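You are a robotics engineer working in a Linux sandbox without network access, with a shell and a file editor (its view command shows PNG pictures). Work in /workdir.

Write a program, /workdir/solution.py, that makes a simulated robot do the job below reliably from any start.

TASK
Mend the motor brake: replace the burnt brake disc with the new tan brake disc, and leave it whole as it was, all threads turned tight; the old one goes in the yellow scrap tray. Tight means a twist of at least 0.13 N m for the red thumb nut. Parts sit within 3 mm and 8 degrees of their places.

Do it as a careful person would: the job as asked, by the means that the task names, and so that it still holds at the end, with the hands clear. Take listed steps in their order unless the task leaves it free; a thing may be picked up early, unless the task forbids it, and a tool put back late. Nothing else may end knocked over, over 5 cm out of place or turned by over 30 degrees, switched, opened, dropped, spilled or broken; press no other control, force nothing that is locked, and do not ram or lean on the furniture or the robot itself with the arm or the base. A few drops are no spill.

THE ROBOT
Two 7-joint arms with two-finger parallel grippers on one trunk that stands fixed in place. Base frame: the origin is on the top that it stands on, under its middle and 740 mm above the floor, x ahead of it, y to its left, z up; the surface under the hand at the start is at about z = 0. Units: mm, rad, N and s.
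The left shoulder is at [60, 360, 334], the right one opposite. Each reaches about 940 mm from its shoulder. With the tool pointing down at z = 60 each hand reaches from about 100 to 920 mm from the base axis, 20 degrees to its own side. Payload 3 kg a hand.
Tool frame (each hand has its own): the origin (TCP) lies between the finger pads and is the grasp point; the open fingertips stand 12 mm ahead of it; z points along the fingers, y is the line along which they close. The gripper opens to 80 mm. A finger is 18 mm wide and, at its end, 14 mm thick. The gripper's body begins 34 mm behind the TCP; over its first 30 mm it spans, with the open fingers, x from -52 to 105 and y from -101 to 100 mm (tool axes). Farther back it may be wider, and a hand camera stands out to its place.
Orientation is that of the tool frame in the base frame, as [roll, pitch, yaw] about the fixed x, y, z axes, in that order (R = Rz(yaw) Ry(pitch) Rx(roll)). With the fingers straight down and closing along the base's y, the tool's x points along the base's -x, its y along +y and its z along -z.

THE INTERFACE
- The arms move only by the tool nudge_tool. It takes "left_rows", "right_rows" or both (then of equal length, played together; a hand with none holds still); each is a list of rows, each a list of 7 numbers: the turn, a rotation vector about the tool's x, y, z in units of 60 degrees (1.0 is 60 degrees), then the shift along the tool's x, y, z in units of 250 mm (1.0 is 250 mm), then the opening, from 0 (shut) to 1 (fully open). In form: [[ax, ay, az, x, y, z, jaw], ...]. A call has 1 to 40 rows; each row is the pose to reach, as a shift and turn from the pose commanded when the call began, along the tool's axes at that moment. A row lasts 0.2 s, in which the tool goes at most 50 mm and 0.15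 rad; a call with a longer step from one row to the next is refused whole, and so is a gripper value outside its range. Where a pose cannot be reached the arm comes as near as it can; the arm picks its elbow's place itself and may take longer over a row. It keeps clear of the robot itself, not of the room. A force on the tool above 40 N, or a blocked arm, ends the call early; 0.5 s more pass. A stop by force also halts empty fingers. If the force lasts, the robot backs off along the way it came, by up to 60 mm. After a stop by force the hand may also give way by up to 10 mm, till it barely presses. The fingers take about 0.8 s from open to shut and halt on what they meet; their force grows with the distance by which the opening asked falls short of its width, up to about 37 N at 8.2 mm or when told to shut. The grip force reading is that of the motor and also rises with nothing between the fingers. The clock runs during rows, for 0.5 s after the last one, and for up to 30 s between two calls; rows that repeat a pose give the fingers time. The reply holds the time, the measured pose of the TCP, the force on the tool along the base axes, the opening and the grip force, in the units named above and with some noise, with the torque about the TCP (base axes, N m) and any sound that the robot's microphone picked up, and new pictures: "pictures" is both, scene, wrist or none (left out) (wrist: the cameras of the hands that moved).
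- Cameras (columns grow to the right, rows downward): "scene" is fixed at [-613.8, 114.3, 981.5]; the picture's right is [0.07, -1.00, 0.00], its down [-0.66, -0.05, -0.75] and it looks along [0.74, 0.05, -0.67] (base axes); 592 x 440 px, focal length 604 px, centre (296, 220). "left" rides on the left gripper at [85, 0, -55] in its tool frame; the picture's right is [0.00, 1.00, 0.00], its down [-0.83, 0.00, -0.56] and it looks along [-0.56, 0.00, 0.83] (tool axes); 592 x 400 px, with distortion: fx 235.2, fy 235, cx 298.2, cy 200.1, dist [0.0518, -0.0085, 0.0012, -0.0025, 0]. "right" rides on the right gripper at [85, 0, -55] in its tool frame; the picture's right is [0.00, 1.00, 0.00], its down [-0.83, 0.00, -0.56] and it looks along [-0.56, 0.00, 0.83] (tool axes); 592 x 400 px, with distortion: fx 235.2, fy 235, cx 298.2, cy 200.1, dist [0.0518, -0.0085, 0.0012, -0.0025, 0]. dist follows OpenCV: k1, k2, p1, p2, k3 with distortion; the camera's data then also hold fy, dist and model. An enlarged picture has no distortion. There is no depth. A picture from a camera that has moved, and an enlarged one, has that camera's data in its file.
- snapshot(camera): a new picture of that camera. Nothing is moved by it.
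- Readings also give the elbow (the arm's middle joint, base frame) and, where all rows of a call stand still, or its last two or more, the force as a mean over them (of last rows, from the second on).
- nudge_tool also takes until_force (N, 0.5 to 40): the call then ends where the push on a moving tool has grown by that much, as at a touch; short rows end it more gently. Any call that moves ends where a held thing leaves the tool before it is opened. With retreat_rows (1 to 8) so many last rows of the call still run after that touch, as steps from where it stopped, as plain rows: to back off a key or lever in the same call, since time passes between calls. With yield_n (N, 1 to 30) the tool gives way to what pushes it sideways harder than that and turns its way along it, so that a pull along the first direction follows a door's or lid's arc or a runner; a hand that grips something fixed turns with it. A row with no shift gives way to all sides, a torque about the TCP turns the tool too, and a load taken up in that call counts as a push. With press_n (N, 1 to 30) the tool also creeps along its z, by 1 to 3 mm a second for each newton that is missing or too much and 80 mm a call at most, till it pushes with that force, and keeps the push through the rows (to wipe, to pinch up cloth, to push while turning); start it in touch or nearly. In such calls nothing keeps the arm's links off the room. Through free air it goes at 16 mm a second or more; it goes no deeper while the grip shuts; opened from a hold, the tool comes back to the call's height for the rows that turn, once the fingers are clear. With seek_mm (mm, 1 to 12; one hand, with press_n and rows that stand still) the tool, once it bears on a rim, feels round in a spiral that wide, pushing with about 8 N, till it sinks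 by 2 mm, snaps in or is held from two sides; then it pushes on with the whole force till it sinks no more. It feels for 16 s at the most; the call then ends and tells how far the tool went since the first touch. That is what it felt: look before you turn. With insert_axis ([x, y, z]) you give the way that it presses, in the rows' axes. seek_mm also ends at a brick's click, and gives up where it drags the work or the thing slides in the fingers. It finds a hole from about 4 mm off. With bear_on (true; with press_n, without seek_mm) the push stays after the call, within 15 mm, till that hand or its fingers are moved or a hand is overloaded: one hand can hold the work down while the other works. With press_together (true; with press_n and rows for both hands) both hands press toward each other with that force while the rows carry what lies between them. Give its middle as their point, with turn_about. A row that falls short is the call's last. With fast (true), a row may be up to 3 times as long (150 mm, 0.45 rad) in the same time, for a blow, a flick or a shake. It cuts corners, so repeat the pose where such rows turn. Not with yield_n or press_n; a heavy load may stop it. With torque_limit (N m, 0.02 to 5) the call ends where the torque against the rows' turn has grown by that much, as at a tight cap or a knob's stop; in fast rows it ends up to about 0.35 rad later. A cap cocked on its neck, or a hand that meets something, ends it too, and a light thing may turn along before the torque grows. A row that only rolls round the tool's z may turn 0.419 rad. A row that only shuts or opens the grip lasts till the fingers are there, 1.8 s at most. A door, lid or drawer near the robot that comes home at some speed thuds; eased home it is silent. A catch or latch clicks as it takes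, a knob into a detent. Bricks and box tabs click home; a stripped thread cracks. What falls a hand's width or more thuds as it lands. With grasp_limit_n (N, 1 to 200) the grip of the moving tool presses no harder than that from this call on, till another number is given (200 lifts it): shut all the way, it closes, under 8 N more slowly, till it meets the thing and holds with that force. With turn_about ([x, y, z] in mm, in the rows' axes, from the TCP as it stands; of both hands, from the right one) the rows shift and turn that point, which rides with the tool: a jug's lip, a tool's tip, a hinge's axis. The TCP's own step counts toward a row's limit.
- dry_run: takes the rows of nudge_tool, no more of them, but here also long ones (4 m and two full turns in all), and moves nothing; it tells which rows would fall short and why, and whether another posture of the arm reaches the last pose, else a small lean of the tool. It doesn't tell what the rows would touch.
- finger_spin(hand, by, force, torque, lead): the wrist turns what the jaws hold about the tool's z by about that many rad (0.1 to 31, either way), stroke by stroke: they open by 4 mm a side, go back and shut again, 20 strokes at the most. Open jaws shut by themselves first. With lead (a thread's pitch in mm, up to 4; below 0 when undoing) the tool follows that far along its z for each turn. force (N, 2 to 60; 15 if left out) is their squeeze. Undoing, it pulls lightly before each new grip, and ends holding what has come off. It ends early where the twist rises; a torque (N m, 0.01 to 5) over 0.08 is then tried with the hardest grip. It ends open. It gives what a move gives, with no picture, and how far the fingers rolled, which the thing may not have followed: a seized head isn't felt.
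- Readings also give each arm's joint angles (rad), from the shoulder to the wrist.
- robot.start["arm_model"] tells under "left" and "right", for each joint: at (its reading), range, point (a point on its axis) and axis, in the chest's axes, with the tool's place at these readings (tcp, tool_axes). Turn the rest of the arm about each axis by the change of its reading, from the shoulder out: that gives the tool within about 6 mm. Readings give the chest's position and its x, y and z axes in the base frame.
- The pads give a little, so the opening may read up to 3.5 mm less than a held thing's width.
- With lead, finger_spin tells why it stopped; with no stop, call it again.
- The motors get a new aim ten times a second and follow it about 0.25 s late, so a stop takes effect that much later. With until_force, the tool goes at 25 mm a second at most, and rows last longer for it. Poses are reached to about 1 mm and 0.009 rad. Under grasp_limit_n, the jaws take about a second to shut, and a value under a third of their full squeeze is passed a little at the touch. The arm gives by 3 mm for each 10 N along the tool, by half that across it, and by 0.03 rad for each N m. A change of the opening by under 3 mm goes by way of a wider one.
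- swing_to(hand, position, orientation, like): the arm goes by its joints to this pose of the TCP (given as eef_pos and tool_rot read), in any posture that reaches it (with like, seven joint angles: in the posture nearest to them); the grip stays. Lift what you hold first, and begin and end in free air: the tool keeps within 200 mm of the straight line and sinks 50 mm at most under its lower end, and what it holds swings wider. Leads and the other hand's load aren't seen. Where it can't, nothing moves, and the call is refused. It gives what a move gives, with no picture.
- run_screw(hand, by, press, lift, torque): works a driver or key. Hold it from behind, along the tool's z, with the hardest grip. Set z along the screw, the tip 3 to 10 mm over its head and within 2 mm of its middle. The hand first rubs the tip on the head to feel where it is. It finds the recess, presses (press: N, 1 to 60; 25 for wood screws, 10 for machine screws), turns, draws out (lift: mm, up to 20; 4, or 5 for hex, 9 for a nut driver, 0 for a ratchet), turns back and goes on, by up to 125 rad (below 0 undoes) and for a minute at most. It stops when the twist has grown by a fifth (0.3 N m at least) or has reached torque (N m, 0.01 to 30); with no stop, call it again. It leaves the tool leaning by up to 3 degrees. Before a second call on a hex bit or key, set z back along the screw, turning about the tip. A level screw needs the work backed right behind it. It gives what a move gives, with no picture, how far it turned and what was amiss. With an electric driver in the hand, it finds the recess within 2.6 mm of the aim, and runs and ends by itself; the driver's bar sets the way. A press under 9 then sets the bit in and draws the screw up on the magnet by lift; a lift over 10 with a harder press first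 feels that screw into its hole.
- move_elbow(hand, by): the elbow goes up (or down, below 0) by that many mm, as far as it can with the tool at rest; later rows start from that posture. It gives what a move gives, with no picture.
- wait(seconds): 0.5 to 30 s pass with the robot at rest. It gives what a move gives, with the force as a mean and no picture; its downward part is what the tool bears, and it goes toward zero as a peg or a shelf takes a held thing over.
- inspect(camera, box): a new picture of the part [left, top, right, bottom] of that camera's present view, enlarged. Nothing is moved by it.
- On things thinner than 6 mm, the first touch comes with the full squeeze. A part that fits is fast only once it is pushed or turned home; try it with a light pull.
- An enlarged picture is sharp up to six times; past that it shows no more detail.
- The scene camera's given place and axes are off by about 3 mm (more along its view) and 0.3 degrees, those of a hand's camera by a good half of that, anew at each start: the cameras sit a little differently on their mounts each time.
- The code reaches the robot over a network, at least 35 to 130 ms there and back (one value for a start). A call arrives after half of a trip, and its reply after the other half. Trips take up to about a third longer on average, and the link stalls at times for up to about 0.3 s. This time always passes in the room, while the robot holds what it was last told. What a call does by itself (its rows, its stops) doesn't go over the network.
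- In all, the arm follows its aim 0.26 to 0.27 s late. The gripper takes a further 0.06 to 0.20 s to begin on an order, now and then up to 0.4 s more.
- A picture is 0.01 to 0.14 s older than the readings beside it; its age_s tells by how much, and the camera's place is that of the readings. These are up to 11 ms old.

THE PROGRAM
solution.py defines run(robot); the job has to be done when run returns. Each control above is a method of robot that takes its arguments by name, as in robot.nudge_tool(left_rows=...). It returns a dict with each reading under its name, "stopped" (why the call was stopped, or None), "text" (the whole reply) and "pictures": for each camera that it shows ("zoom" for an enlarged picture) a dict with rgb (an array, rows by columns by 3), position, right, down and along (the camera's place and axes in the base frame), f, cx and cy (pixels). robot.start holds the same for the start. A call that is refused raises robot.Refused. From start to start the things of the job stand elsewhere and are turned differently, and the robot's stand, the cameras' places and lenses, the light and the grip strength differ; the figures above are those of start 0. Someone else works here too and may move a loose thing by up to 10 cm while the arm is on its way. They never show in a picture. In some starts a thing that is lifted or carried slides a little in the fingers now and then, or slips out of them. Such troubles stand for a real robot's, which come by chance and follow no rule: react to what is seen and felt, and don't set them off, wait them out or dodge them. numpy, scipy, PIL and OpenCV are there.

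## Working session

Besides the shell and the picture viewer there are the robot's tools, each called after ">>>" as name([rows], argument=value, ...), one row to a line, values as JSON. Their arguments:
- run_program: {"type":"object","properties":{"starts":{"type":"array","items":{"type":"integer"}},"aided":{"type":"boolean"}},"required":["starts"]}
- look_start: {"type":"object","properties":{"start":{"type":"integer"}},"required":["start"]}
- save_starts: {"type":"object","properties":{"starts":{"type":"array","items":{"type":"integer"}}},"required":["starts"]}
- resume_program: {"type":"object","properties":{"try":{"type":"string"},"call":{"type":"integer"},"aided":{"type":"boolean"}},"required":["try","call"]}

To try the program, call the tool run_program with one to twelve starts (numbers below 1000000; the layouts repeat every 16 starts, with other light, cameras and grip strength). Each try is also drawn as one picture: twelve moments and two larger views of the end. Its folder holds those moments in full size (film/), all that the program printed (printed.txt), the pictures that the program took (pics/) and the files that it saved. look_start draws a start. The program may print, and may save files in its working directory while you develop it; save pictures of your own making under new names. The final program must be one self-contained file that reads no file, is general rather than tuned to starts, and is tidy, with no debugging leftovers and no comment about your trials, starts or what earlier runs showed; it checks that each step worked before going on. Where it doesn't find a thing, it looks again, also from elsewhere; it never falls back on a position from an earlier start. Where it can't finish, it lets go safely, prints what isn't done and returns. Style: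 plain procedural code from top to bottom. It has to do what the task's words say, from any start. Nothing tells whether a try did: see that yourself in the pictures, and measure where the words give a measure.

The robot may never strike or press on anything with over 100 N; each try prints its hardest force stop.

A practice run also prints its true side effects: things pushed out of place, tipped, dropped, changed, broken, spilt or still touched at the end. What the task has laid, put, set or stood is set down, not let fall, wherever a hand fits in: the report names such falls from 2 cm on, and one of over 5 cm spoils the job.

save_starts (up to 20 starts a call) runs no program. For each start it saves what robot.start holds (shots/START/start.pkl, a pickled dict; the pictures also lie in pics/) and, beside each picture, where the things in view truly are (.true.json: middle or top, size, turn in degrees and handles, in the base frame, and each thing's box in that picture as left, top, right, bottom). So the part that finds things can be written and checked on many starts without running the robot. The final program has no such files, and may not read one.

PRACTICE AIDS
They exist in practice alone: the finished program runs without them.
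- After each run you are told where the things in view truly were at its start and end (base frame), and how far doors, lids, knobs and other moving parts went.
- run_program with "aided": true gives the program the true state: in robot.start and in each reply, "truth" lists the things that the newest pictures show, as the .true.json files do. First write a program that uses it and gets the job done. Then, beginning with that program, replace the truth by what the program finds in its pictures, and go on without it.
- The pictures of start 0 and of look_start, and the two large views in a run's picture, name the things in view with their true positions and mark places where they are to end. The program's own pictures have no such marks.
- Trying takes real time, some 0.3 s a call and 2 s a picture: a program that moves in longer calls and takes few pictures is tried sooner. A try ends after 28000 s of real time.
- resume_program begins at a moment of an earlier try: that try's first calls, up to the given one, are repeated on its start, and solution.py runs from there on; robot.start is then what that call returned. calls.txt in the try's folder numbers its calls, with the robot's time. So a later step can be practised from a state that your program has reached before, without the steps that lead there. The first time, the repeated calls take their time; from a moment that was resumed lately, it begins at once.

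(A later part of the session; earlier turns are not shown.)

```bash
cd /workdir; sed -n 860,1300p dev/main.py
```

```text
            return unscrew(robot, name)
        place, skip = places[name], fitted() if on_brake(name) else [name]
        set_jaws(robot, part["opening"])
        poses = free_poses(lambda *angles: grip_pose(kind, place, *angles), part["opening"], skip, leans,
                           hand()[3] if yaw is None else yaw)
        pose = approach(robot, poses, 60, needed=False)
        found = place if on_brake(name) and "plate" in seats else None
        if found is None and pose is not None and in_sight(place, part["radius"], hand(), skip):
            found = measure(robot, name)
        if found is None:
            doubts[name] = places.pop(name)
            recover(robot, name)
            set_jaws(robot, part["opening"])
        else:
            places[name] = found
        if np.linalg.norm((places[name] - place)[:3]) < 3:
            if pose is None:
                raise RuntimeError(f"there is no room to grip the {name}")
            descend(robot, name, grip_pose(kind, places[name], *pose[3:]))
            return grasp(robot, name, places[name][:3], turn("z", places[name][3]))
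    raise RuntimeError(f"the {name} was not found")


def lower(robot, pose):
    """Lower the held part till it bears; tell whether that was at about the expected height."""
    if move(robot, raised(pose, 8), step=5, until_force=4):
        if move(robot, raised(pose, -14), step=1.5, until_force=3):
            return False
    return hand()[2] < pose[2] + 10


def free_spots(name, others):
    """Spots of bare bench for a part, within easy reach and out of the way; best first."""
    radius, cells = PARTS[kind_of(name)]["radius"], GRID[::3, ::3]

    def distance(point):
        return np.linalg.norm(cells - point[:2], axis=-1)

    reach, brake = distance(world["shoulder"]), distance(seats["cover"])
    tall = 50 * (name == "cover")
    # Each margin with what is tight for it, and what is ample.
    margins = [(world["room"][::3, ::3] - radius, 12, 35), (world["edge"][::3, ::3], 125, 190),
               (reach, 350, 420), (-reach, -785, -690 - tall), (brake - radius, 100 + tall, 135 + 3 * tall),
               (cells[..., 0], 60, 130), (distance(np.zeros(2)), 150, 200),
               (distance(world["left shoulder"]), 220, 300),
               (gap(np.dstack([cells, 0 * reach]), world["tray"]) - radius, 15 + tall, 40 + tall)]
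    for other, place in others.items():
        wide = 50 * ("cover" in (name, other))
        margins.append((distance(place) - radius - PARTS[kind_of(other)]["radius"], 20 + wide / 2, 45 + wide))
    margins += [(distance(point) - radius, 70, 80) for point in world["occupied"]]
    pinch = np.array([(ample - margin) / (ample - tight) for margin, tight, ample in margins]).clip(0)
    good, cost = pinch.max(axis=0) < 1.45, brake / 200 + np.sum(pinch ** 2, axis=0) + 10 * (pinch.max(axis=0) > 1)
    return [np.array([*cell, 0]) for cell in cells[good][np.argsort(cost[good])]]


def roomy(kind, at):
    """Whether the upright hand would have room to take such a part from this spot."""
    return bool(free_poses(lambda *angles: grip_pose(kind, at, *angles), PARTS[kind]["opening"], (), [0], 0, 10))


def parking_poses(name):
    """Poses that stand the held part on the bench, leaving room for the plate while that is to come."""
    others, opening = dict(places), max(PARTS[kind_of(name)]["opening"], held["width"] + 8)
    leans = np.linspace(np.clip(held["lean"], -0.7, 1.1), 0, 12) if held["askew"] else [held["lean"]]
    if on_brake("plate"):
        others.update(next(({"plate": at} for at in free_spots("plate", others) if roomy("plate", at)), {}))
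    for at in free_spots(name, others):
        if roomy(kind_of(name), at):
            poses = free_poses(lambda *angles: carry_pose(at, *angles), opening, (), leans, hand()[3], 10)
            yield from [pose for pose in poses if pose[3] - bearing(at) < 2.4][:1]


def park(robot):
    """Stand the held part on a free spot of the bench."""
    name = held["name"]
    for _ in range(4):
        pose = approach(robot, parking_poses(name), 35)
        if lower(robot, pose):
            release(robot)
            (places if name in places else doubts)[name][2] = 0
            return
        world["occupied"].append(pose[:2])
    raise RuntimeError(f"there is no free spot for the {name}")


def insert(robot, name):
    """Set the held part on its seat and press it home."""
    part, seat = PARTS[kind_of(name)], seats[name]
    match = hand()[3] + wrap(seat[3] - held_place()[3])
    yaws = match + (part["period"] or np.pi / 12) * np.arange(-24, 25)
    yaws = sorted(yaws, key=lambda yaw: abs(yaw - hand()[3]) + (0 if name == "disc" else 9 * abs(wrap(yaw - match))))
    poses = (carry_pose(seat, yaw, 0) for yaw in yaws)
    pose = approach(robot, (pose for pose in poses if in_reach(pose) and clearance([pose], 60, fitted()) > 5), 135 - seat[2])
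    feel_in(robot, pose, part["entry"] - seat[2])
    play(robot, [roll_row(0)] * 8, press_n=12)


def feel_in(robot, pose, depth):
    """Lower the held part into its fit, feeling round about wherever it stands up on an edge."""
    move(robot, raised(pose, depth + 8), step=5, until_force=4)
    move(robot, raised(pose, -5), step=2, until_force=4)
    for twist in (0, 0, 0.07, -0.14, 0.21, -0.28, None):
        if hand()[2] < pose[2] + min(0.65 * depth, 10):
            return
        if twist is None or (twist and not PARTS[kind_of(held["name"])]["period"]):
            raise RuntimeError(f"the {held['name']} does not go on")
        if twist:
            play(robot, [roll_row(twist * k / 8) for k in range(1, 9)], press_n=6, torque_limit=0.12)
        play(robot, [roll_row(0)] * 5, press_n=10, seek_mm=4)


def feel_height(robot, name):
    """How far a part under the hand stands over its seat, felt with the fingertips."""
    opening, level = PARTS[kind_of(name)]["probe"]
    pose = np.array([*seats[name][:2], seats[name][2] + level + 12, hand()[3], 0])
    set_jaws(robot, opening)
    move(robot, raised(pose, -5), step=1.3, until_force=3)
    height = hand()[2] - pose[2]
    move(robot, raised(hand(), 25))
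    return height


# ---------------------------------------------------------------- the nuts

def stroke_middle(name):
    """The yaw at which the jaws stand square to the line from a stud to the shaft."""
    seat = seats[name]
    inward = np.arctan2(*(seats["plate"] - seat)[1::-1])
    for yaw in sorted(inward + np.pi * np.arange(-2, 3), key=lambda yaw: abs(yaw - bearing(seat) - 0.8)):
        poses = [grip_pose("nut", seat, yaw + end * STROKE / 2, 0) for end in (-1, 0, 1)]
        if all(map(in_reach, poses)) and clearance(poses, 27, fitted()).min() > 5:
            return yaw
    raise RuntimeError(f"there is no room to turn {name}")


def stroke_pose(name, way):
    """The pose from which a nut on its stud is turned; way 1 does it up."""
    return grip_pose("nut", places[name], stroke_middle(name) + way * STROKE / 2, 0)


def reach_nut(robot, name, way):
    """Bring the open fingers down round a nut on its stud."""
    set_jaws(robot, PARTS["nut"]["opening"])
    pose = approach(robot, [stroke_pose(name, way)], 30)
    if not move(robot, pose, step=4, until_force=6):
        raise RuntimeError(f"the hand met something over {name}")


def grip_anew(robot, name, way):
    """Let go of the nut, roll back to the beginning of a stroke and grip it there."""
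    pose = stroke_pose(name, way)
    set_jaws(robot, PARTS["nut"]["opening"])
    back = hand()[3] - pose[3]
    if abs(back) > 0.1:
        play(robot, [roll_row(back * k / 5, world["opening"]) for k in range(1, 6)])
    move(robot, pose)
    set_jaws(robot, 0)
    if abs(now["right_grip_width"] - PARTS["nut"]["width"]) > 2.5:
        del places[name]
        raise RuntimeError(f"{name} is not on its stud")


def strokes(robot, name, way, **options):
    """Give a nut four strokes, about one turn, and end with it gripped; tell whether they ran through."""
    grip_anew(robot, name, way)
    forth = [roll_row(way * STROKE * k / 4) for k in range(5)]
    back = [roll_row(way * STROKE * k / 4, PARTS["nut"]["opening"]) for k in range(4, -1, -1)]
    height = places[name][2] - seats[name][2] - way * 4 * STROKE / (2 * np.pi)
    places[name] = seats[name] + [0, 0, np.clip(height, 0, THREAD), 0]
    return play(robot, forth[1:] + (back + forth) * 3, **options)


def comes_off(robot):
    """Pull lightly at the gripped nut and tell whether it follows."""
    start = hand()
    move(robot, raised(start, 4), step=2)
    return hand()[2] - start[2] > 2 and now["right_contact_force"][2] > -3


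def unscrew(robot, name):
    reach_nut(robot, name, -1)
    for _ in range(12):
        strokes(robot, name, -1)
        if places[name][2] > seats[name][2] + THREAD - 0.1:
            low = hand()[2]
            if comes_off(robot):
                return grasp(robot, name, places[name][:3] + (hand()[2] - low) * UP, np.eye(3))
    raise RuntimeError(f"{name} does not come off")


def set_on_stud(robot, name):
    loose, middle = loose_seat(name), stroke_middle(name)
    pose = approach(robot, [carry_pose(loose, np.clip(hand()[3], middle - 0.6, middle + 0.6), 0)], 30)
    feel_in(robot, pose, PARTS["nut"]["entry"] - loose[2])
    held.clear()
    places[name] = loose


def run_down(robot, name):
    """Start the nut between the fingers on its thread, and turn it till it bears."""
    for _ in range(4):
        strokes(robot, name, 1, press_n=4, torque_limit=0.12)
        if not comes_off(robot):
            break
        move(robot, raised(hand(), -8), step=1.5, until_force=3)
        places[name] = loose_seat(name)
    else:
        raise RuntimeError(f"{name} does not take the thread")
    for _ in range(12):
        if not strokes(robot, name, 1, torque_limit=0.1):
            set_jaws(robot, PARTS["nut"]["opening"])
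            move(robot, raised(hand(), 30))
            height = feel_height(robot, name)
            places[name] = seats[name] + [0, 0, np.clip(height, 0, THREAD), 0]
            if height < 1.3:
                return
            reach_nut(robot, name, 1)
    raise RuntimeError(f"{name} does not run down")


def turn_against(robot, name, twist):
    """Do a nut up by one slow stroke, as far as this twist takes it; return how far the hand turned."""
    grip_anew(robot, name, 1)
    start = hand()[3]
    play(robot, [roll_row(STROKE * k / 24) for k in range(1, 25)], torque_limit=twist)
    return start - hand()[3]


def tighten(robot, name):
    """Turn a nut well past the twist asked for, till a fresh grip meets a firm twist at once."""
    reach_nut(robot, name, 1)
    for _ in range(4):
        turn_against(robot, name, 0.28)
        turn_against(robot, name, 0.28)
        if turn_against(robot, name, 0.18) < 0.25:
            places[name] = seats[name].copy()
            set_jaws(robot, PARTS["nut"]["opening"])
            move(robot, raised(hand(), 30))
            return
    raise RuntimeError(f"{name} does not get tight")


# ---------------------------------------------------------------- the job

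def make_room(robot):
    """Lift both hands and stand the left arm aside."""
    note(robot.nudge_tool(left_rows=[[0, 0, 0, 0, 0, -0.16 * k, 1] for k in (1, 2, 3)],
                          right_rows=[[0, 0, 0, 0, 0, -0.12 * k, 1] for k in (1, 2, 3)]))
    aside = world["left shoulder"] + 480 * heading(1.65)[:2]
    note(robot.swing_to(hand="left", position=[*aside, 620], orientation=[np.pi, 0, 1.65 - np.pi],
                        like=[-1.65, -0.1, 0, 1.5, 0, 1.8, 0]))


def survey(robot):
    """Find the bare bench, the tray, the brake and the new disc."""
    overhead = lookouts(robot)
    map_bench([dict(robot.start["pictures"][side], opening=80) for side in ("left", "right")] + overhead)
    locate_tray(robot, overhead)
    brakes = spots("brake", overhead)
    if not brakes:
        raise RuntimeError("the brake is nowhere to be seen")
    seats["cover"] = np.array([*brakes[0][:2], PARTS["cover"]["seat"], 0])
    places["cover"] = seats["cover"].copy()
    solids["brake"] = [solid(brakes[0], 72, 125)]
    solids["clutter"] = [solid(at, 17, 19) for at in spots("clutter", overhead)]
    for at in spots("disc", overhead, [world["tray"], *solids["brake"]])[:1]:
        places["disc"] = np.array([*at, 0])


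def take_off(robot, name):
    recover(robot, name)
    if on_brake(name):
        pick(robot, name)
        if name == "cover" and held_place()[2] > 40:
            seats[name] = held_place() * [1, 1, 0, 1] + [0, 0, PARTS[name]["seat"], 0]
        park(robot)


def measure_brake(robot):
    """Find the open brake's axis and studs, and with them the error of the camera's mount."""
    centre, pictures = seats["cover"][:3] * [1, 1, 0], []
    set_jaws(robot, 80)
    for swing, aside, height in ((1.6, 60, 215), (3.0, 80, 165), (1.0, 85, 160), (-0.2, 60, 270), (-1.4, 70, 175)):
        yaw = bearing(centre) + swing
        approach(robot, [np.array([*(centre + (85 - aside) * heading(yaw) + height * UP), yaw, 0])], 0)
        pictures.append(zoom(robot, centre + 100 * UP, 76))
    values, at = level_view(pictures[0], "red", centre + 102 * UP, np.eye(3), 62)
    yaw = np.angle(np.sum((values > 0.12) * np.exp(3j * np.angle(at)))) / 3
    outline = [(points + at, shade) for kind, at in [("wheel", 108 * UP)] + [("nut", 91 * UP + STUD_RADIUS * heading(k * THIRD)) for k in range(3)]
               for points, shade in PARTS[kind]["outline"]]
    spread = [5, 5, 0, 0, 0, 0.1, 1.7, 1.7, 1.7, 0.003, 0.003, 0.003]
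    centre, axes, share = fit_outline(pictures, outline, centre, turn("z", yaw), spread, 4)
    if share < 0.6:
        world["mount"] = np.zeros(6)
        raise RuntimeError("the open brake does not look as it should")
    yaw = yaw_of(axes)
    solids["brake"] = [solid(centre, 82, 12), solid(centre, 68, 78), solid(centre, 10, 122)]
    seats["cover"][:2] = centre[:2]
    for name in ("wheel", "plate", "burnt disc"):
        seats[name] = np.array([*centre[:2], PARTS[kind_of(name)]["seat"], yaw])
    for k, name in enumerate(NUTS):
        seats[name] = np.array([*(centre + STUD_RADIUS * heading(yaw + k * THIRD))[:2], PARTS["nut"]["seat"], 0])
        solids["brake"] += [solid(seats[name], 6, 87), solid(seats[name], 4, 105)]
    places.update({name: seat.copy() for name, seat in seats.items() if name != "cover"})


def measure_square(robot):
    """Find how the shaft's square is turned, from the hole of the disc on it."""
    seat, pictures = seats["burnt disc"], []
    for swing in (1.4, 0.6, -0.2):
        yaw = bearing(seat) + swing
        approach(robot, [np.array([*(seat[:3] + 65 * heading(yaw) + 100 * UP), yaw, 0])], 0)
        pictures.append(zoom(robot, seat[:3] + 18 * UP, 20))
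    seats["disc"] = np.array([*seat[:3], square_turn(pictures, seat[:3], np.eye(3))])


def tray_poses(pose_at, leans):
    """Poses pose_at(spot, yaw, lean) for spots about the middle of the tray's floor."""
    middle, _, _, axes, _, _ = world["tray"]
    floor = [np.array([*(middle + axes @ shift), 4]) for shift in ((0, 0), (14, 0), (-14, 0), (0, 14), (0, -14))]
    return [pose for at in floor
            for pose in free_poses(lambda *angles: pose_at(at, *angles), 38, ["burnt disc"], leans, bearing(at), 2)]


def scrap_old_disc(robot):
    name = "burnt disc"
    recover(robot, name)
    if in_tray(places[name]):
        return
    plans = tray_poses(lambda *plan: grip_pose("burnt", *plan), LEANS[::2])
    pick(robot, name, sorted(LEANS, key=lambda lean: abs(lean - plans[0][4])) if plans else LEANS)
    for _ in range(4):
        before = world["tray"][0]
        pose = approach(robot, tray_poses(carry_pose, held["lean"] + np.array(LEANS[:9])), 125)
        locate_tray(robot, [look(robot)])
        if np.linalg.norm(world["tray"][0] - before) < 10:
            move(robot, raised(pose, 35), step=15)
            if lower(robot, pose):
                release(robot)
                doubts[name] = places.pop(name)
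                recover(robot, name)
                if in_tray(places[name]):
                    return
                break
    raise RuntimeError("the burnt disc is not in the tray")


def pick_upright(robot, name, yaw=None):
    """Take a fresh hold of a part with the hand upright, by way of a free spot if it stands in a tight one."""
    for _ in range(3):
        pick(robot, name, yaw=yaw)
        if abs(held["lean"]) < 0.04:
            return
        park(robot)
    raise RuntimeError(f"the {name} cannot be taken upright")


def refit(robot, name):
    pick_upright(robot, name)
    insert(robot, name)
    release(robot)
    places[name] = seats[name].copy()
    if abs(feel_height(robot, name)) > 1.5:
        doubts[name] = places.pop(name)
        raise RuntimeError(f"the {name} is not on its seat")


def refit_nut(robot, name):
    recover(robot, name)
    if on_brake(name):
        reach_nut(robot, name, 1)
    else:
        pick_upright(robot, name, stroke_middle(name))
        set_on_stud(robot, name)
    run_down(robot, name)


def withdraw(robot):
    """Set down what is still held, open the hand and lift it clear."""
    if held:
        move(robot, raised(hand(), -hand()[2]), step=3, until_force=4)
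        release(robot)
    set_jaws(robot, now["right_grip_width"] + 10)
    move(robot, raised(hand(), max(260 - hand()[2], 0)))


JOB = [
    ("make room", make_room),
    ("look the bench over", survey),
    ("take off the cover", take_off, "cover"),
    ("measure the brake", measure_brake),
    ("take off the code wheel", take_off, "wheel"),
    *[(f"take off {name}", take_off, name) for name in NUTS],
    ("take off the pressure plate", take_off, "plate"),
    ("measure the shaft's square", measure_square),
    ("put the burnt disc in the tray", scrap_old_disc),
    ("fit the new disc", refit, "disc"),
    ("refit the pressure plate", refit, "plate"),
    *[(f"refit {name}", refit_nut, name) for name in NUTS],
    *[(f"tighten {name}", tighten, name) for name in NUTS],
    ("refit the code wheel", refit, "wheel"),
    ("refit the cover", refit, "cover"),
]


def attempt(robot, text, step, *arguments):
    """Do one step of the job, beginning it anew after a trouble; tell whether it got done."""
    for _ in range(5):
        try:
            if held:
                park(robot)
            step(robot, *arguments)
            return True
        except (RuntimeError, robot.Refused) as trouble:
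            print(f"{text}: {trouble}")
            if not held:
                withdraw(robot)
    return False


def begin(robot):
    world.update(aim=np.zeros(3), mount=np.zeros(6), opening=80, berth=14, occupied=[], failed=[])
    world["lens"] = keep(robot.start, "right")
    for side, key in (("left", "left shoulder"), ("right", "shoulder")):
        world[key] = np.add(robot.start["arm_model"][side]["point"][0], now["chest position"])[:2]
    solids["robot"] = [solid((0, 0), 45, 100), solid((0, 0), 70, 1), solid(world["left shoulder"], 60, 400),
                       solid(world["left shoulder"], 100, 10), solid(world["shoulder"], 100, 10)]
    solids["leaflet"] = []


def run(robot):
    begin(robot)
    for done, entry in enumerate(JOB):
        if not attempt(robot, *entry):
            print("Not done:", ", ".join(text for text, *_ in JOB[done:]))
            break
    withdraw(robot)
```

```bash
cd /workdir; cat dev/tail.py; cat dev/build.py; cat dev/sum.sh; cat dev/ed.py; cat dev/plan.py; sed -n 1,80p dev/ov.py
```

```text
# ======================= development hooks =======================
import pickle, base64, zlib, time, builtins, traceback, functools
np.set_printoptions(precision=2, suppress=True, linewidth=200)
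_log = open('log.txt', 'w'); _n = [CALL0]; _depth = [0]; _wall = [1e9]
def L(*a): builtins.print((f"{_n[0]:4d} {now.get('time', 0):6.1f} " + ' '.join(str(x) for x in a)).replace('array', '').replace('np.float64', '').replace('np.', '').replace('  ', ' ').replace('  ', ' ').replace('(right hand): the force on the tool changed by as much as', 'touch'), file=_log, flush=True)
def print(*a): L('!!', *a); 'Not done' in a[0] and builtins.print(*a)
def T(r, names=None):
    t = r.get('truth'); t = t['things'] if isinstance(t, dict) else t
    return [x for x in t or [] if not names or any(n in x['name'] for n in names)]
class Proxy:
    def __init__(s, r): s.r = r; s.start = r.start; s.Refused = r.Refused
    def __getattr__(s, k):
        def f(**kw):
            _n[0] += 1
            r = getattr(s.r, k)(**kw)
            if k == 'dry_run':
                if 'every row' not in r['text']: L('dry', r['text'][28:120])
                return r
            e = r.get('right_elbow')
            if e: _wall[0] = min(_wall[0], (844 - e[0] + e[1]) / 1.414)
            snd = {a: b for a, b in r.items() if 'sound' in a or 'heard' in a or 'micro' in a}
            if r.get('stopped') or snd or (VERBOSE and k == 'nudge_tool'):
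                L('  >', len(kw.get('right_rows', [])), {a: b for a, b in kw.items() if 'rows' not in a}, (r.get('stopped') or '').replace('(right hand): the force on the tool changed by as much as', 'touch').replace('(right hand): ', '')[:60], snd or '', r['right_eef_pos'], 'F', r['right_contact_force'], 'T', r['right_wrist_torque'][2], [x['yaw'] for x in T(r, ['thumb']) if np.linalg.norm(np.subtract(x['centre'][:2], r['right_eef_pos'][:2])) < 4], 'w', r['right_grip_width'])
            if k == 'move_elbow': L('elbow', now['right_elbow'], '->', e, 'tcp', np.subtract(r['right_eef_pos'], now['right_eef_pos']))
            if k == 'inspect' and not VERBOSE is None and False:
                xs = [x for x in T(r) if 'centre' in x and np.linalg.norm(np.array(x['centre'][:2]) - now['right_eef_pos'][:2]) < 25]
                if xs: L('  true', [(x['name'].split()[-1], x['centre'], x.get('yaw'), x.get('tilt')) for x in xs])
            return r
        return f
def _trace(name, show=lambda a, r: r):
    fn = globals()[name]
    @functools.wraps(fn)
    def g(*a, **k):
        _depth[0] += 1
        try: r = fn(*a, **k)
        finally: _depth[0] -= 1
        L(name, show(a, r)); return r
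    globals()[name] = g
_quiet = [0]; _fo = fit_outline
def fit_outline(*a):
    r = _fo(*a)
    if not _quiet[0] and a[1] is not TRAY: L('fit_outline', r[0], np.degrees(Rotation.from_matrix(r[1]).as_rotvec()), round(r[2], 2))
    return r
_ff = fit_fallen
def fit_fallen(pictures, kind, point, reach):
    _quiet[0] = 1; t0 = time.time(); r = _ff(pictures, kind, point, reach); _quiet[0] = 0
    xs = [x for x in T(now, [NAMES[kind]])]
    pickle.dump(([{k: v for k, v in p.items() if k not in ('warm', 'cool', 'light', 'dark', 'red')} for p in pictures], kind, point, reach, dict(places), world['mount'], xs, r), open(f'exam_{_n[0]:04d}.pkl', 'wb'))
    L('EXAM', kind, point.round(), reach, len(pictures), '->', r and ((r[0] + r[1][:, 2] * PARTS[kind]['height'] / 2).round(1), round(np.degrees(np.arccos(r[1][2, 2])))), 'true', [(x['centre'], x['tilt']) for x in xs if np.linalg.norm(x['centre'] - point) < 2 * reach], f'{time.time() - t0:.0f}s')
    return r
_rng = np.random.default_rng(); _drops = {}; _travel = travel
def travel(robot, way):
    if CHAOS and held and kind_of(held['name']) in ONLY and not held['askew'] and not held.get('rolled'):
        held['rolled'] = True; key = (_step[0], held['name'])
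        if _rng.random() < CHAOS and _drops.get(key, 0) < 1 + (held['name'] in NUTS):
            _drops[key] = _drops.get(key, 0) + 1
            poses = path(hand(), way, 30)[:37]
            near = [k for k, p in enumerate(poses) if np.linalg.norm(p[:2] - seats['cover'][:2]) < 100 and k > 0]
            k = _rng.choice(near) if near and _rng.random() < 0.75 else _rng.integers(len(poses))
            if held['name'] == 'cover': k = _rng.choice([k for k, p in enumerate(poses) if not 20 < np.linalg.norm(p[:2] - seats['cover'][:2]) < 170])
            rows = rows_for((poses + poses[-1:] * 3)[:k + 3])
            for row in rows[k:]: row[6] = (held['width'] + 14) / 80
            L('CHAOS', held['name'], 'at', poses[k], 'off axis', round(np.linalg.norm(poses[k][:2] - seats['cover'][:2])))
            note(robot.nudge_tool(right_rows=rows)); world['aim'] = tool()[0]
            play(robot, [roll_row(0, 0)]); name = held['name']; held.clear(); raise RuntimeError('chaos: fingers shut on something')
    return _travel(robot, way)
_step = [0]
NAMES = {'cover': 'cover', 'wheel': 'wheel', 'nut': 'thumb', 'plate': 'plate', 'disc': 'tan brake', 'burnt': 'burnt'}
def truly():
    if not held: return ''
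    p = held_place(); xs = [x for x in T(now, [NAMES[kind_of(held['name'])]])]
    if not xs: return 'unseen'
    mid = p[:3] + tool()[1] @ tool_axes(0, held['lean']).T @ [0, 0, PARTS[kind_of(held['name'])]['height'] / 2]
    x = min(xs, key=lambda x: np.linalg.norm(x['centre'] - mid))
    return 'HELD', held['name'], (x['centre'] - mid).round(1), x.get('tilt'), now['right_grip_width']
_trace('approach', lambda a, r: (r, 'q', np.round(now['right_joint angles'], 1), truly()))
_trace('turn_against', lambda a, r: (a[1:], round(r, 2), now['right_wrist_torque'][2], now['right_grip_force'])); _trace('feel_height', lambda a, r: (a[1], round(r, 1))); _trace('lower', lambda a, r: (r, hand()[2] - a[1][2])); _trace('comes_off', lambda a, r: (r, now['right_contact_force']))
_trace('square_turn', lambda a, r: np.degrees(r)); _trace('locate_tray', lambda a, r: world['tray'][0])
_trace('grasp', lambda a, r: (a[1], held['at'], round(held['lean'], 2), now['right_grip_width'], now['right_grip_force'], now['right_contact_force']))
_trace('feel_in', lambda a, r: hand() - a[1]); _trace('measure_brake', lambda a, r: (world['mount'] * [1, 1, 1, 1e3, 1e3, 1e3], seats['plate']))
_pics = [0]; _keep = keep
def keep(reply, name):
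    p = _keep(reply, name); _pics[0] += 1
    pickle.dump((dict(p), world.get('mount'), dict(held), T(reply)), open(f'pic_{_n[0]:04d}.pkl', 'wb')); return p
_play = play
def play(robot, rows, **options):
    name, z0 = held.get('name'), hand()
    try: return _play(robot, rows, **options)
    except RuntimeError:
        at = hand(); L('SLIP', name, 'from', z0, 'at', at)
        robot.wait(seconds=0.7); r = robot.snapshot(camera='scene'); xs = T(r, [NAMES[kind_of(name)]]); L('LANDED', name, [(x['centre'], x['yaw'], x['tilt']) for x in xs])
        raise
def run(robot):
    robot = Proxy(robot); t0 = time.time()
    if STATE:
        note(robot.start)
        for d, v in zip((world, solids, places, seats, held), pickle.loads(zlib.decompress(base64.b64decode(STATE)))): d.update(v)
    else: begin(robot)
    try:
        if EXTRA: return extra(robot)
        for i, entry in enumerate(JOB):
            if i < FIRST or i > LAST: continue
            _step[0] = i; L('=====', i, entry[0], f'real {time.time() - t0:.0f} wall {_wall[0]:.0f}')
            if not attempt(robot, *entry): print('Not done:', entry[0]); break
            pickle.dump((_n[0], (world, solids, places, seats, held)), open(f'state_{i + 1}.pkl', 'wb'))
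        withdraw(robot); L('===== end', f'real {time.time() - t0:.0f} wall {_wall[0]:.0f}')
    except Exception: L(traceback.format_exc()); builtins.print('CRASH')
"""build.py [clean] [state=runs/x/state_k.pkl] [last=k] [first=k] [v] [extra=file]"""
import sys,pickle,zlib,base64,numpy as np
a=dict((x.split('=')+[1])[:2] for x in sys.argv[1:])
s=open('/workdir/dev/main.py').read()
if 'clean' not in a:
    st,call,first='',0,0
    if 'state' in a:
        call,d=pickle.load(open(a['state'],'rb')); first=int(a['state'].split('state_')[1][:-4])
        for k in('room','edge'): d[0][k]=d[0][k].round().astype(np.int16)
        d[0]['lens']={k:v for k,v in d[0]['lens'].items() if k not in('warm','cool','light','dark','red')}; d[0]['lens']['rgb']=np.zeros_like(d[0]['lens']['rgb'])
        st=base64.b64encode(zlib.compress(pickle.dumps(d,protocol=4),9)).decode(); print('resume at call',call,'step',first)
    s+=f"\n\nSTATE={st!r}\nCALL0={call}\nFIRST={a.get('first',first)}\nLAST={a.get('last',99)}\nVERBOSE={'v' in a}\nTRUTH={'truth' in a}\nCHAOS={a.get('chaos',0)}\nONLY={a.get('only','cover,wheel,nut,plate,disc,burnt')!r}\nEXTRA={'extra' in a}\n"+open('/workdir/dev/tail.py').read()
    if 'extra' in a: s+=open(a['extra']).read()
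open('/workdir/solution.py','w').write(s); compile(s,'s','exec'); print(len(s))
#!/bin/bash
# sum.sh RUN width n [starts...]
r=$1; w=${2:-150}; n=${3:-8}; shift 3; ds=""; for s in "$@"; do ds="$ds /workdir/runs/${r}_start$s"; done; [ -z "$ds" ] && ds=$(ls -d /workdir/runs/${r}_start*)
for d in $ds; do echo "## ${d##*start}: $(grep ===== $d/log.txt | tail -2 | cut -c1-70 | tr '\n' ' ')"; grep -E "CHAOS|EXAM|SLIP|LANDED|!!|Traceback|Error|blocked|passed its limit" $d/log.txt | grep -v "EXAM burnt.*-> ((" | sed -E 's/\.0([],)])/\1/g; s/, \(\[[0-9]+, [0-9]+, 98\], -?[0-9]+, 0\)//g; s/\. / /g; s/[()]//g' | cut -c1-$w | awk '{k=$0; sub(/^ *[0-9]+ [0-9.]+ /,"",k); if(k!=p) print; p=k}' | head -$n; done
import re
P='/workdir/dev/main.py'
class Ed:
    def __init__(s): s.t=open(P).read()
    def rep(s,a,b):
        assert s.t.count(a)==1,(s.t.count(a),a); s.t=s.t.replace(a,b)
    def fn(s,name,new):
        m=re.search(r'^def '+name+r'\(.*?(?=^\S|\Z)',s.t[0:],re.S|re.M)
        i=m.start(); j=re.search(r'\n\n\n|\Z',s.t[i:]).start()+i
        s.t=s.t[:i]+new.strip('\n')+s.t[j:] if new else s.t[:i]+s.t[j+3:]
    def save(s): compile(s.t,'m','exec'); open(P,'w').write(s.t.rstrip('\n')+'\n')
"""offline parking plan for each layout"""
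import sys,glob; sys.path.insert(0,'/workdir/dev')
from ov import *
from scipy.spatial.transform import Rotation as R
def sethand(p): M.now.update({'right_eef_pos':p[:3],'right_tool_rot':R.from_matrix(M.tool_axes(*p[3:])).as_euler('xyz'),'right_grip_width':30}); M.world['aim']=p[:3]
def hold(name,place,lean=0,yaw=1.3):
    k=M.kind_of(name); pose=M.grip_pose(k,place,yaw,lean); sethand(pose); at=(place[:3]-pose[:3])@M.tool()[1]
    M.held.update(name=name,at=at,lean=lean,yaw=0,width=M.PARTS[k]['width'],askew=False,points=at+M.part_points(k)@M.tool_axes(0,lean)); M.places.pop(name,None)
def one(d):
    state(d+'/state_4.pkl'); out=[d[5:]]
    for name in ['cover','wheel',*M.NUTS,'plate','disc']:
        if name not in M.places: continue
        hold(name,M.places[name] if name!='cover' else M.seats['cover'],0.18*(name=='disc'))
        p=next(M.parking_poses(name),None)
        if p is None: out.append(name+' NONE'); M.held.clear(); continue
        sethand(p); M.places[name]=M.held_place()*[1,1,0,1]; M.held.clear(); out.append(f"{name} {M.places[name][:2].round().astype(int)}")
    return ' '.join(out)
if __name__=='__main__':
    from multiprocessing import Pool
    ds=[d for d in sorted(glob.glob('runs/033_start*'))+[f'runs/032_start{k}' for k in (8,12,13)]]
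    for r in Pool(2).map(one,ds): print(r)
"""offline helpers: M = main module; load(pkl); overlay"""
import sys,pickle,importlib.util,numpy as np,cv2
from PIL import Image
spec=importlib.util.spec_from_file_location('M','/workdir/dev/main.py'); M=importlib.util.module_from_spec(spec); spec.loader.exec_module(M)
np.set_printoptions(precision=2,suppress=True,linewidth=200)
def load(f):
    p,mount,held,truth=pickle.load(open(f,'rb')); M.world['mount']=mount if mount is not None else np.zeros(6); return {k:v for k,v in p.items() if k not in('warm','cool','light','dark','red')},held,truth
def state(f):
    n,d=pickle.load(open(f,'rb'))
    for a,b in zip((M.world,M.solids,M.places,M.seats,M.held),d): a.clear(); a.update(b)
    return n
def overlay(p,outline=(),origin=None,axes=None,k=2,span=0.9):
    im=cv2.resize(p['rgb'],None,fx=k,fy=k,interpolation=cv2.INTER_CUBIC)
    for c in outline:
        pts=origin+M.silhouette(p,c[0],origin,axes)[0]@axes.T; px=M.project(p,pts)
        _,e,ac,sh=M.find_edges(p,c,origin,axes,span)
        for a in px: cv2.circle(im,tuple(int(v) for v in (a+.5)*k),k,(255,0,255),-1)
        for b in e: cv2.circle(im,tuple(int(v) for v in (b+.5)*k),k//2,(0,255,0),-1)
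    return im
def sheet(ims,cols,out='/workdir/pics/m.png'):
    h=max(i.shape[0] for i in ims); w=max(i.shape[1] for i in ims); rows=(len(ims)+cols-1)//cols
    W=np.zeros((h*rows,w*cols,3),np.uint8)
    for i,im in enumerate(ims): W[h*(i//cols):h*(i//cols)+im.shape[0],w*(i%cols):w*(i%cols)+im.shape[1]]=im
    Image.fromarray(W).save(out)
if __name__=='__main__':
    cols=int(sys.argv[1]); ims=[]
    for f in sys.argv[2:]:
        im=load(f)[0]['rgb'].copy(); cv2.putText(im,f.split('/')[-2][-12:]+' '+f[-8:-4],(4,14),0,.5,(255,0,255),1); ims.append(im)
    sheet(ims,cols)
```

```bash
cd /workdir; dev/sum.sh 034 190 40 48 58 49 44 45
```

```text
## 48:  119 199.7 ===== 6 take off nut 2 real 272 wall 265  withdraw(robot); L('===== end', f'real {time.time() - t0:.0f} wall {_ 
 157 297.7 CHAOS nut 2 at [306.1 233.3 154.8 2.15 0 ] off axis 49
 159 300.5 SLIP nut 2 from [259.5 194.8 151.4 2.4 0 ] at [259.3 195 151.5 2.4 0 ]
 161 300.5 LANDED nut 2 [[321, 44, 7], -172, 0, [303, 235, 107], -71, 34]
 161 300.5 !! take off nut 2: the nut 2 slipped out of the fingers
 180 320.0 EXAM nut [293 186 98.] 66 3 -> [302.2, 234.2, 106.7], 31 true [[303, 235, 107], 34, [246, 175, 98], 0] 4s
 196 344.3 !! take off nut 2: row 1 steps farther than a row can; nothing moved
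 210 353.7 SLIP nut 2 from [436.8 87.6 114.7 2.97 0.53] at [435.5 87.5 81.1 2.96 0.53]
 212 353.7 LANDED nut 2 [[321, 44, 7], -172, 0, [285, 67, 7], 67, 180]
 212 353.7 !! take off nut 2: the nut 2 slipped out of the fingers
 237 374.9 EXAM nut [306 234 108.] 25 3 -> None true [] 4s
 255 394.8 EXAM nut [293 186 98.] 66 3 -> None true [[246, 175, 98], 0] 4s
 285 426.0 EXAM nut [284 65 7.] 25 3 -> [284.5, 66.4, 6.8], 179 true [[321, 44, 7], 0, [285, 67, 7], 180] 4s
 293 443.7 !! take off nut 2: the hand met something over the nut 2
 312 464.2 EXAM nut [284 66 21.] 25 3 -> [284.3, 66.2, 6.9], 179 true [[321, 44, 7], 0, [285, 67, 7], 180] 5s
 368 517.5 EXAM nut [177 116 7.] 25 3 -> [175.6, 113.7, 10.2], 92 true [[176, 115, 10], 90] 5s
 385 542.5 !! take off nut 2: row 1 steps farther than a row can; nothing moved
 385 542.5 !! Not done: take off nut 2
 387 543.5 Traceback most recent call last:
## 58:  163 316.3 ===== 7 take off nut 3 real 430 wall 245  753 1154.5 ===== end real 1422 wall 201 
 200 413.3 CHAOS nut 3 at [199.91 86.39 154.4 3.59 0 ] off axis 37
 202 417.4 SLIP nut 3 from [209.5 78.2 155.5 3.32 0 ] at [209.6 78.4 155.8 3.32 0 ]
 204 417.4 LANDED nut 3 [[303, 0, 7], -95, 0, [357, 151, 7], -46, 0, [102, 62, 7], 79, 180]
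 204 417.4 !! take off nut 3: the nut 3 slipped out of the fingers
 224 439.4 EXAM nut [104 62 7.] 25 3 -> [102.5, 60.9, 6.7], 179 true [[102, 62, 7], 180] 4s
 263 479.8 EXAM nut [359 -27 7.] 25 3 -> [361.2, -40 , 7 ], 179 true [[361, -39, 7], 180] 4s
 294 527.0 EXAM nut [357 -29 7.] 25 3 -> [357.3, -31.7, 10.6], 90 true [[357, -30, 10], 90] 6s
 320 562.8 EXAM nut [357 -27 7.] 25 3 -> [359.6, -38.2, 9.9], 90 true [[359, -37, 10], 90] 4s
 347 598.9 EXAM nut [359 -28 7.] 25 3 -> [368.4, -33.4, 10.5], 90 true [[368, -32, 10], 90] 5s
 374 635.0 EXAM nut [358 -29 7.] 25 3 -> [362.6, -37 , 10.6], 90 true [[362, -35, 10], 90] 4s
 387 658.9 !! take off nut 3: the nut 3 cannot be stood upright
 402 673.7 EXAM nut [359 -27 7.] 25 3 -> [364.2, -36.1, 10.2], 90 true [[364, -34, 10], 90] 3s
 429 710.2 EXAM nut [359 -27 7.] 25 3 -> [362.7, -36.3, 10.1], 90 true [[362, -35, 10], 90] 6s
 455 745.9 EXAM nut [358 -28 7.] 25 3 -> [358.3, -38.1, 10.4], 90 true [[358, -36, 10], 90] 4s
 482 783.1 EXAM nut [357 -29 7.] 25 3 -> [361.1, -37.4, 10.7], 91 true [[360, -36, 10], 90] 4s
 508 818.5 EXAM nut [358 -28 7.] 25 3 -> [361.8, -37.7, 10.5], 89 true [[361, -36, 10], 90] 4s
 535 855.4 EXAM nut [358 -28 7.] 25 3 -> [364.7, -35.6, 9.9], 82 true [[364, -34, 10], 90] 5s
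 548 880.1 !! take off nut 3: the nut 3 cannot be stood upright
 565 897.4 EXAM nut [358 -28 7.] 25 3 -> [361.7, -36.2, 9.8], 91 true [[361, -35, 10], 90] 3s
 573 913.3 !! take off nut 3: the fingers did not close on the nut 3
 588 928.8 EXAM nut [359 -30 17.] 25 3 -> None true [] 3s
 602 942.9 EXAM nut [426 16 7.] 25 3 -> [422.9, 15.2, 9.9], 86 true [[422, 16, 10], 90] 3s
 629 979.4 EXAM nut [357 -27 7.] 25 3 -> [366.4, -28.2, 10.1], 89 true [[366, -27, 10], 90] 3s
 654 1013.4 EXAM nut [357 -28 7.] 25 3 -> [360.5, -35.3, 10.1], 90 true [[360, -34, 10], 90] 4s
 681 1049.2 EXAM nut [359 -28 7.] 25 3 -> [360.7, -37.5, 9.8], 91 true [[360, -36, 10], 90] 4s
 708 1086.5 EXAM nut [356 -28 7.] 25 3 -> [359.6, -37.4, 10.2], 89 true [[359, -36, 10], 90] 4s
 735 1124.2 EXAM nut [358 -28 7.] 25 3 -> [361 , -36.8, 9.8], 89 true [[360, -35, 10], 90] 4s
 749 1149.4 !! take off nut 3: the nut 3 cannot be stood upright
 751 1152.6 !! Not done: take off nut 3
## 49:  665 1137.4 ===== 20 refit the cover real 1519 wall 246  685 1170.5 ===== end real 1551 wall 246 
 478 747.2 > 19 {'until_force': 3} stopped in row 17 the force on the tool passed its limit at [259, 81.3, 117.5] F [1.1, 0.8, 0.2] T -0.01 [-130] w 5.8
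## 44:  72 91.4 ===== 5 take off nut 1 real 127 wall 266  253 343.6 ===== end real 459 wall 258 
 109 189.1 CHAOS nut 1 at [299.95 128.11 138.7 2.31 0 ] off axis 77
 111 195.4 SLIP nut 1 from [311.9 141.3 139.2 2.05 0.01] at [312.1 141 139.2 2.06 0.01]
 113 195.4 LANDED nut 1 [[306, 126, 12], -64, 129]
 113 195.4 !! take off nut 1: the nut 1 slipped out of the fingers
 128 209.7 EXAM nut [306 128 7.] 25 3 -> None true [[306, 126, 12], 129] 3s
 145 227.7 EXAM nut [223 118 98.] 66 3 -> None true [[306, 126, 12], 129, [235, 164, 98], 0, [175, 104, 98], 0] 3s
 172 253.5 EXAM nut [306 125 7.] 25 3 -> [306.6, 127 , 11.8], 131 true [[306, 126, 12], 129] 3s
 178 265.3 !! take off nut 1: the hand met something over the nut 1
 180 266.4 > 8 {} stopped in row 3 the force on the tool passed its limit at 4 [307, 126.8, 64.2] F [0.9, -0.3, -0.2] T -0.03 [-64] w 42.1
 183 268.8 > 5 {} stopped in row 2 the force on the tool passed its limit at 4 [307.1, 126, 68.4] F [-0.5, -1.2, -2.6] T 0.0 [-64] w 79.8
 184 270.7 !! take off nut 1: the hand met something on its way
 186 271.4 > 7 {} stopped in row 2 the force on the tool passed its limit at 4 [308.7, 125.9, 76.9] F [0.2, 0.4, 0.2] T -0.02 [-64] w 79.8
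 190 273.5 > 5 {} stopped in row 2 the force on the tool passed its limit at 4 [308.8, 125.1, 79.1] F [0.1, 0, -0.2] T 0.0 [] w 79.8
 191 275.3 !! take off nut 1: the hand met something on its way
 213 296.9 EXAM nut [223 118 98.] 66 3 -> None true [[306, 126, 12], 129, [235, 164, 98], 0, [175, 104, 98], 0] 4s
 242 326.7 EXAM nut [306 125 7.] 25 3 -> [306.7, 127 , 11.4], 131 true [[306, 126, 12], 129] 3s
 247 334.9 > 3 {} stopped in row 3 the force on the tool passed its limit at 4 [306.8, 126.8, 82.3] F [-1.3, -1.9, 2.6] T 0.06 [-64] w 32.3
 249 339.1 !! take off nut 1: the hand met something on its way
 251 341.4 !! Not done: take off nut 1
## 45:  444 694.7 ===== 13 refit nut 1 real 886 wall 192  593 884.2 ===== end real 1078 wall 171 
 268 497.1 !! fit the new disc: the hand met something over the disc
 302 537.4 EXAM disc [ 95 210 10.] 25 3 -> [ 95.3, 210.5, 9.6], 0 true [[96, 211, 10], 0] 5s
 337 555.4 !! fit the new disc: the hand met something over the disc
 368 591.8 EXAM disc [ 95 211 10.] 25 3 -> [ 95.2, 210.6, 9.7], 0 true [[96, 211, 10], 0] 3s
 451 703.9 CHAOS nut 1 at [331.3 126.99 136.58 2.54 0 ] off axis 71
 453 707.6 SLIP nut 1 from [330.8 155.4 142.7 2.54 -0 ] at [330.7 155.2 142.5 2.54 -0 ]
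 455 707.6 LANDED nut 1 [[334, 121, 7], -127, 0, [366, 306, 7], -99, 0, [404, 52, 7], -150, 0]
 455 707.6 !! refit nut 1: the nut 1 slipped out of the fingers
 475 728.8 EXAM nut [332 120 7.] 25 3 -> [332.6, 120.6, 7 ], 4 true [[334, 121, 7], 0] 5s
 499 759.3 EXAM nut [332 121 7.] 25 3 -> [332.6, 120.6, 6.8], 4 true [[334, 121, 7], 0] 4s
 506 771.3 !! refit nut 1: the hand met something over the nut 1
 525 790.9 EXAM nut [332 121 7.] 25 3 -> [332.9, 120.4, 6.9], 2 true [[334, 121, 7], 0] 4s
 532 803.7 > 1 {} stopped in row 1 the force on the tool passed its limit at 4 [333.2, 118.7, 80] F [0.7, 0.1, 1.4] T 0.03 [-127] w 26.8
 533 805.7 !! refit nut 1: the hand met something on its way
 555 829.3 EXAM nut [333 120 7.] 25 3 -> [333.1, 120.3, 7.2], 6 true [[334, 121, 7], 0] 4s
 562 840.0 > 16 {'until_force': 4} stopped in row 15 the force on the tool passed its limit at [335.3, 117.2, 27.6] F [0, -0.5, -0.1] T 0.01 [] w 26.3
 562 843.6 !! refit nut 1: the hand met something over the nut 1
 581 864.6 EXAM nut [334 120 7.] 25 3 -> [332.8, 120.5, 6.9], 1 true [[334, 121, 7], 0] 4s
 588 877.2 > 2 {} stopped in row 2 the force on the tool passed its limit at 4 [335, 119.7, 79.7] F [0.5, 0, -0.5] T 0.02 [-127] w 27.2
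 589 879.6 !! refit nut 1: the hand met something on its way
 591 882.4 !! Not done: refit nut 1
```

```bash
cd /workdir; awk '$1>=168 && $1<=192' runs/034_start44/log.txt | cut -c1-260; echo; awk '$1>=500 && $1<=535' runs/034_start45/log.txt | cut -c1-260; ls runs/034_start44 runs/034_start44/film | head -80
```

```text
 171 253.5 approach (([268.3 , 99.55, 173.97, 0.59, -0.2 ]), 'q', ([ 0.7, 0.1, 0.4, 2.5, -0.4, 0.4, 0.9]), '')
 172 253.5 EXAM nut [306. 125. 7.] 25 3 -> (([306.6, 127. , 11.8]), 131) true [([306.0, 126.0, 12.0], 129)] 3s
 177 262.1 approach (([307.7 , 126.61, 17.67, -0.3 , 0.2 ]), 'q', ([0.7, 0.5, 0.4, 2.2, 0. , 0.6, 1.3]), '')
 178 262.1 > 16 {'until_force': 4} stopped in row 13 touch was asked; the commanded pose now li [307.9, 126.9, 37.7] F [0.6, 0.0, 0.9] T -0.02 [-64.0] w 32.4
 178 265.3 !! take off nut 1: the hand met something over the nut 1
 180 266.4 > 8 {} stopped in row 3 the force on the tool passed its limit at 4 [307.0, 126.8, 64.2] F [0.9, -0.3, -0.2] T -0.03 [-64.0] w 42.1
 183 268.8 > 5 {} stopped in row 2 the force on the tool passed its limit at 4 [307.1, 126.0, 68.4] F [-0.5, -1.2, -2.6] T 0.0 [-64.0] w 79.8
 184 270.7 !! take off nut 1: the hand met something on its way
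 186 271.4 > 7 {} stopped in row 2 the force on the tool passed its limit at 4 [308.7, 125.9, 76.9] F [0.2, 0.4, 0.2] T -0.02 [-64.0] w 79.8
 190 273.5 > 5 {} stopped in row 2 the force on the tool passed its limit at 4 [308.8, 125.1, 79.1] F [0.1, 0.0, -0.2] T 0.0 [] w 79.8
 191 275.3 !! take off nut 1: the hand met something on its way

 505 770.3 approach (([333.8 , 118.67, 17.3 , 2.19, -0.48]), 'q', ([ 0.6, 0.5, 0.4, 2.3, 0.8, 0.4, -2. ]), '')
 506 770.3 > 16 {'until_force': 4} stopped in row 2 touch was asked; the commanded pose now lie [333.5, 118.6, 79.3] F [-0.7, 0.4, 1.2] T -0.05 [-127.0] w 26.6
 506 771.3 !! refit nut 1: the hand met something over the nut 1
 513 780.2 approach (([330.94, 177.55, 170.56, 1.59, 0.4 ]), 'q', ([ 1. , 0.6, 0.2, 1.7, -0.3, 1.3, -0.3]), '')
 518 784.6 approach (([370.14, 95.61, 173.97, 2.55, -0.2 ]), 'q', ([ 0.4, 0.3, 0.5, 2.2, 0.1, 0.7, -1.7]), '')
 524 790.9 approach (([293.23, 97.25, 173.97, 0.55, -0.2 ]), 'q', ([ 0.9, 0.1, 0.2, 2.5, -0.3, 0.4, 0.8]), '')
 525 790.9 EXAM nut [332. 121. 7.] 25 3 -> (([332.9, 120.4, 6.9]), 2) true [([334.0, 121.0, 7.0], 0)] 4s
 531 802.0 elbow [286.9, -291.5, 554.2] -> [202.5, -221.6, 593.6] tcp [-0.2 0.1 0.4]
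 532 803.7 > 1 {} stopped in row 1 the force on the tool passed its limit at 4 [333.2, 118.7, 80.0] F [0.7, 0.1, 1.4] T 0.03 [-127.0] w 26.8
 533 805.7 !! refit nut 1: the hand met something on its way
runs/034_start44:
calls.txt
exam_0128.pkl
exam_0145.pkl
exam_0172.pkl
exam_0213.pkl
exam_0242.pkl
film
film.png
log.txt
pic_0000.pkl
pic_0007.pkl
pic_0010.pkl
pic_0013.pkl
pic_0016.pkl
pic_0020.pkl
pic_0038.pkl
pic_0043.pkl
pic_0049.pkl
pic_0054.pkl
pic_0059.pkl
pic_0116.pkl
pic_0120.pkl
pic_0123.pkl
pic_0128.pkl
pic_0134.pkl
pic_0139.pkl
pic_0145.pkl
pic_0150.pkl
pic_0153.pkl
pic_0156.pkl
pic_0159.pkl
pic_0164.pkl
pic_0167.pkl
pic_0172.pkl
pic_0187.pkl
pic_0194.pkl
pic_0202.pkl
pic_0206.pkl
pic_0213.pkl
pic_0218.pkl
pic_0221.pkl
pic_0224.pkl
pic_0227.pkl
pic_0232.pkl
pic_0236.pkl
pic_0242.pkl
pics
printed.txt
solution.py
state_1.pkl
state_2.pkl
state_3.pkl
state_4.pkl
state_5.pkl

runs/034_start44/film:
00_0s.png
01_21s.png
02_41s.png
03_59s.png
04_76s.png
05_92s.png
06_143s.png
07_187s.png
08_219s.png
09_258s.png
10_302s.png
11_344s.png
```

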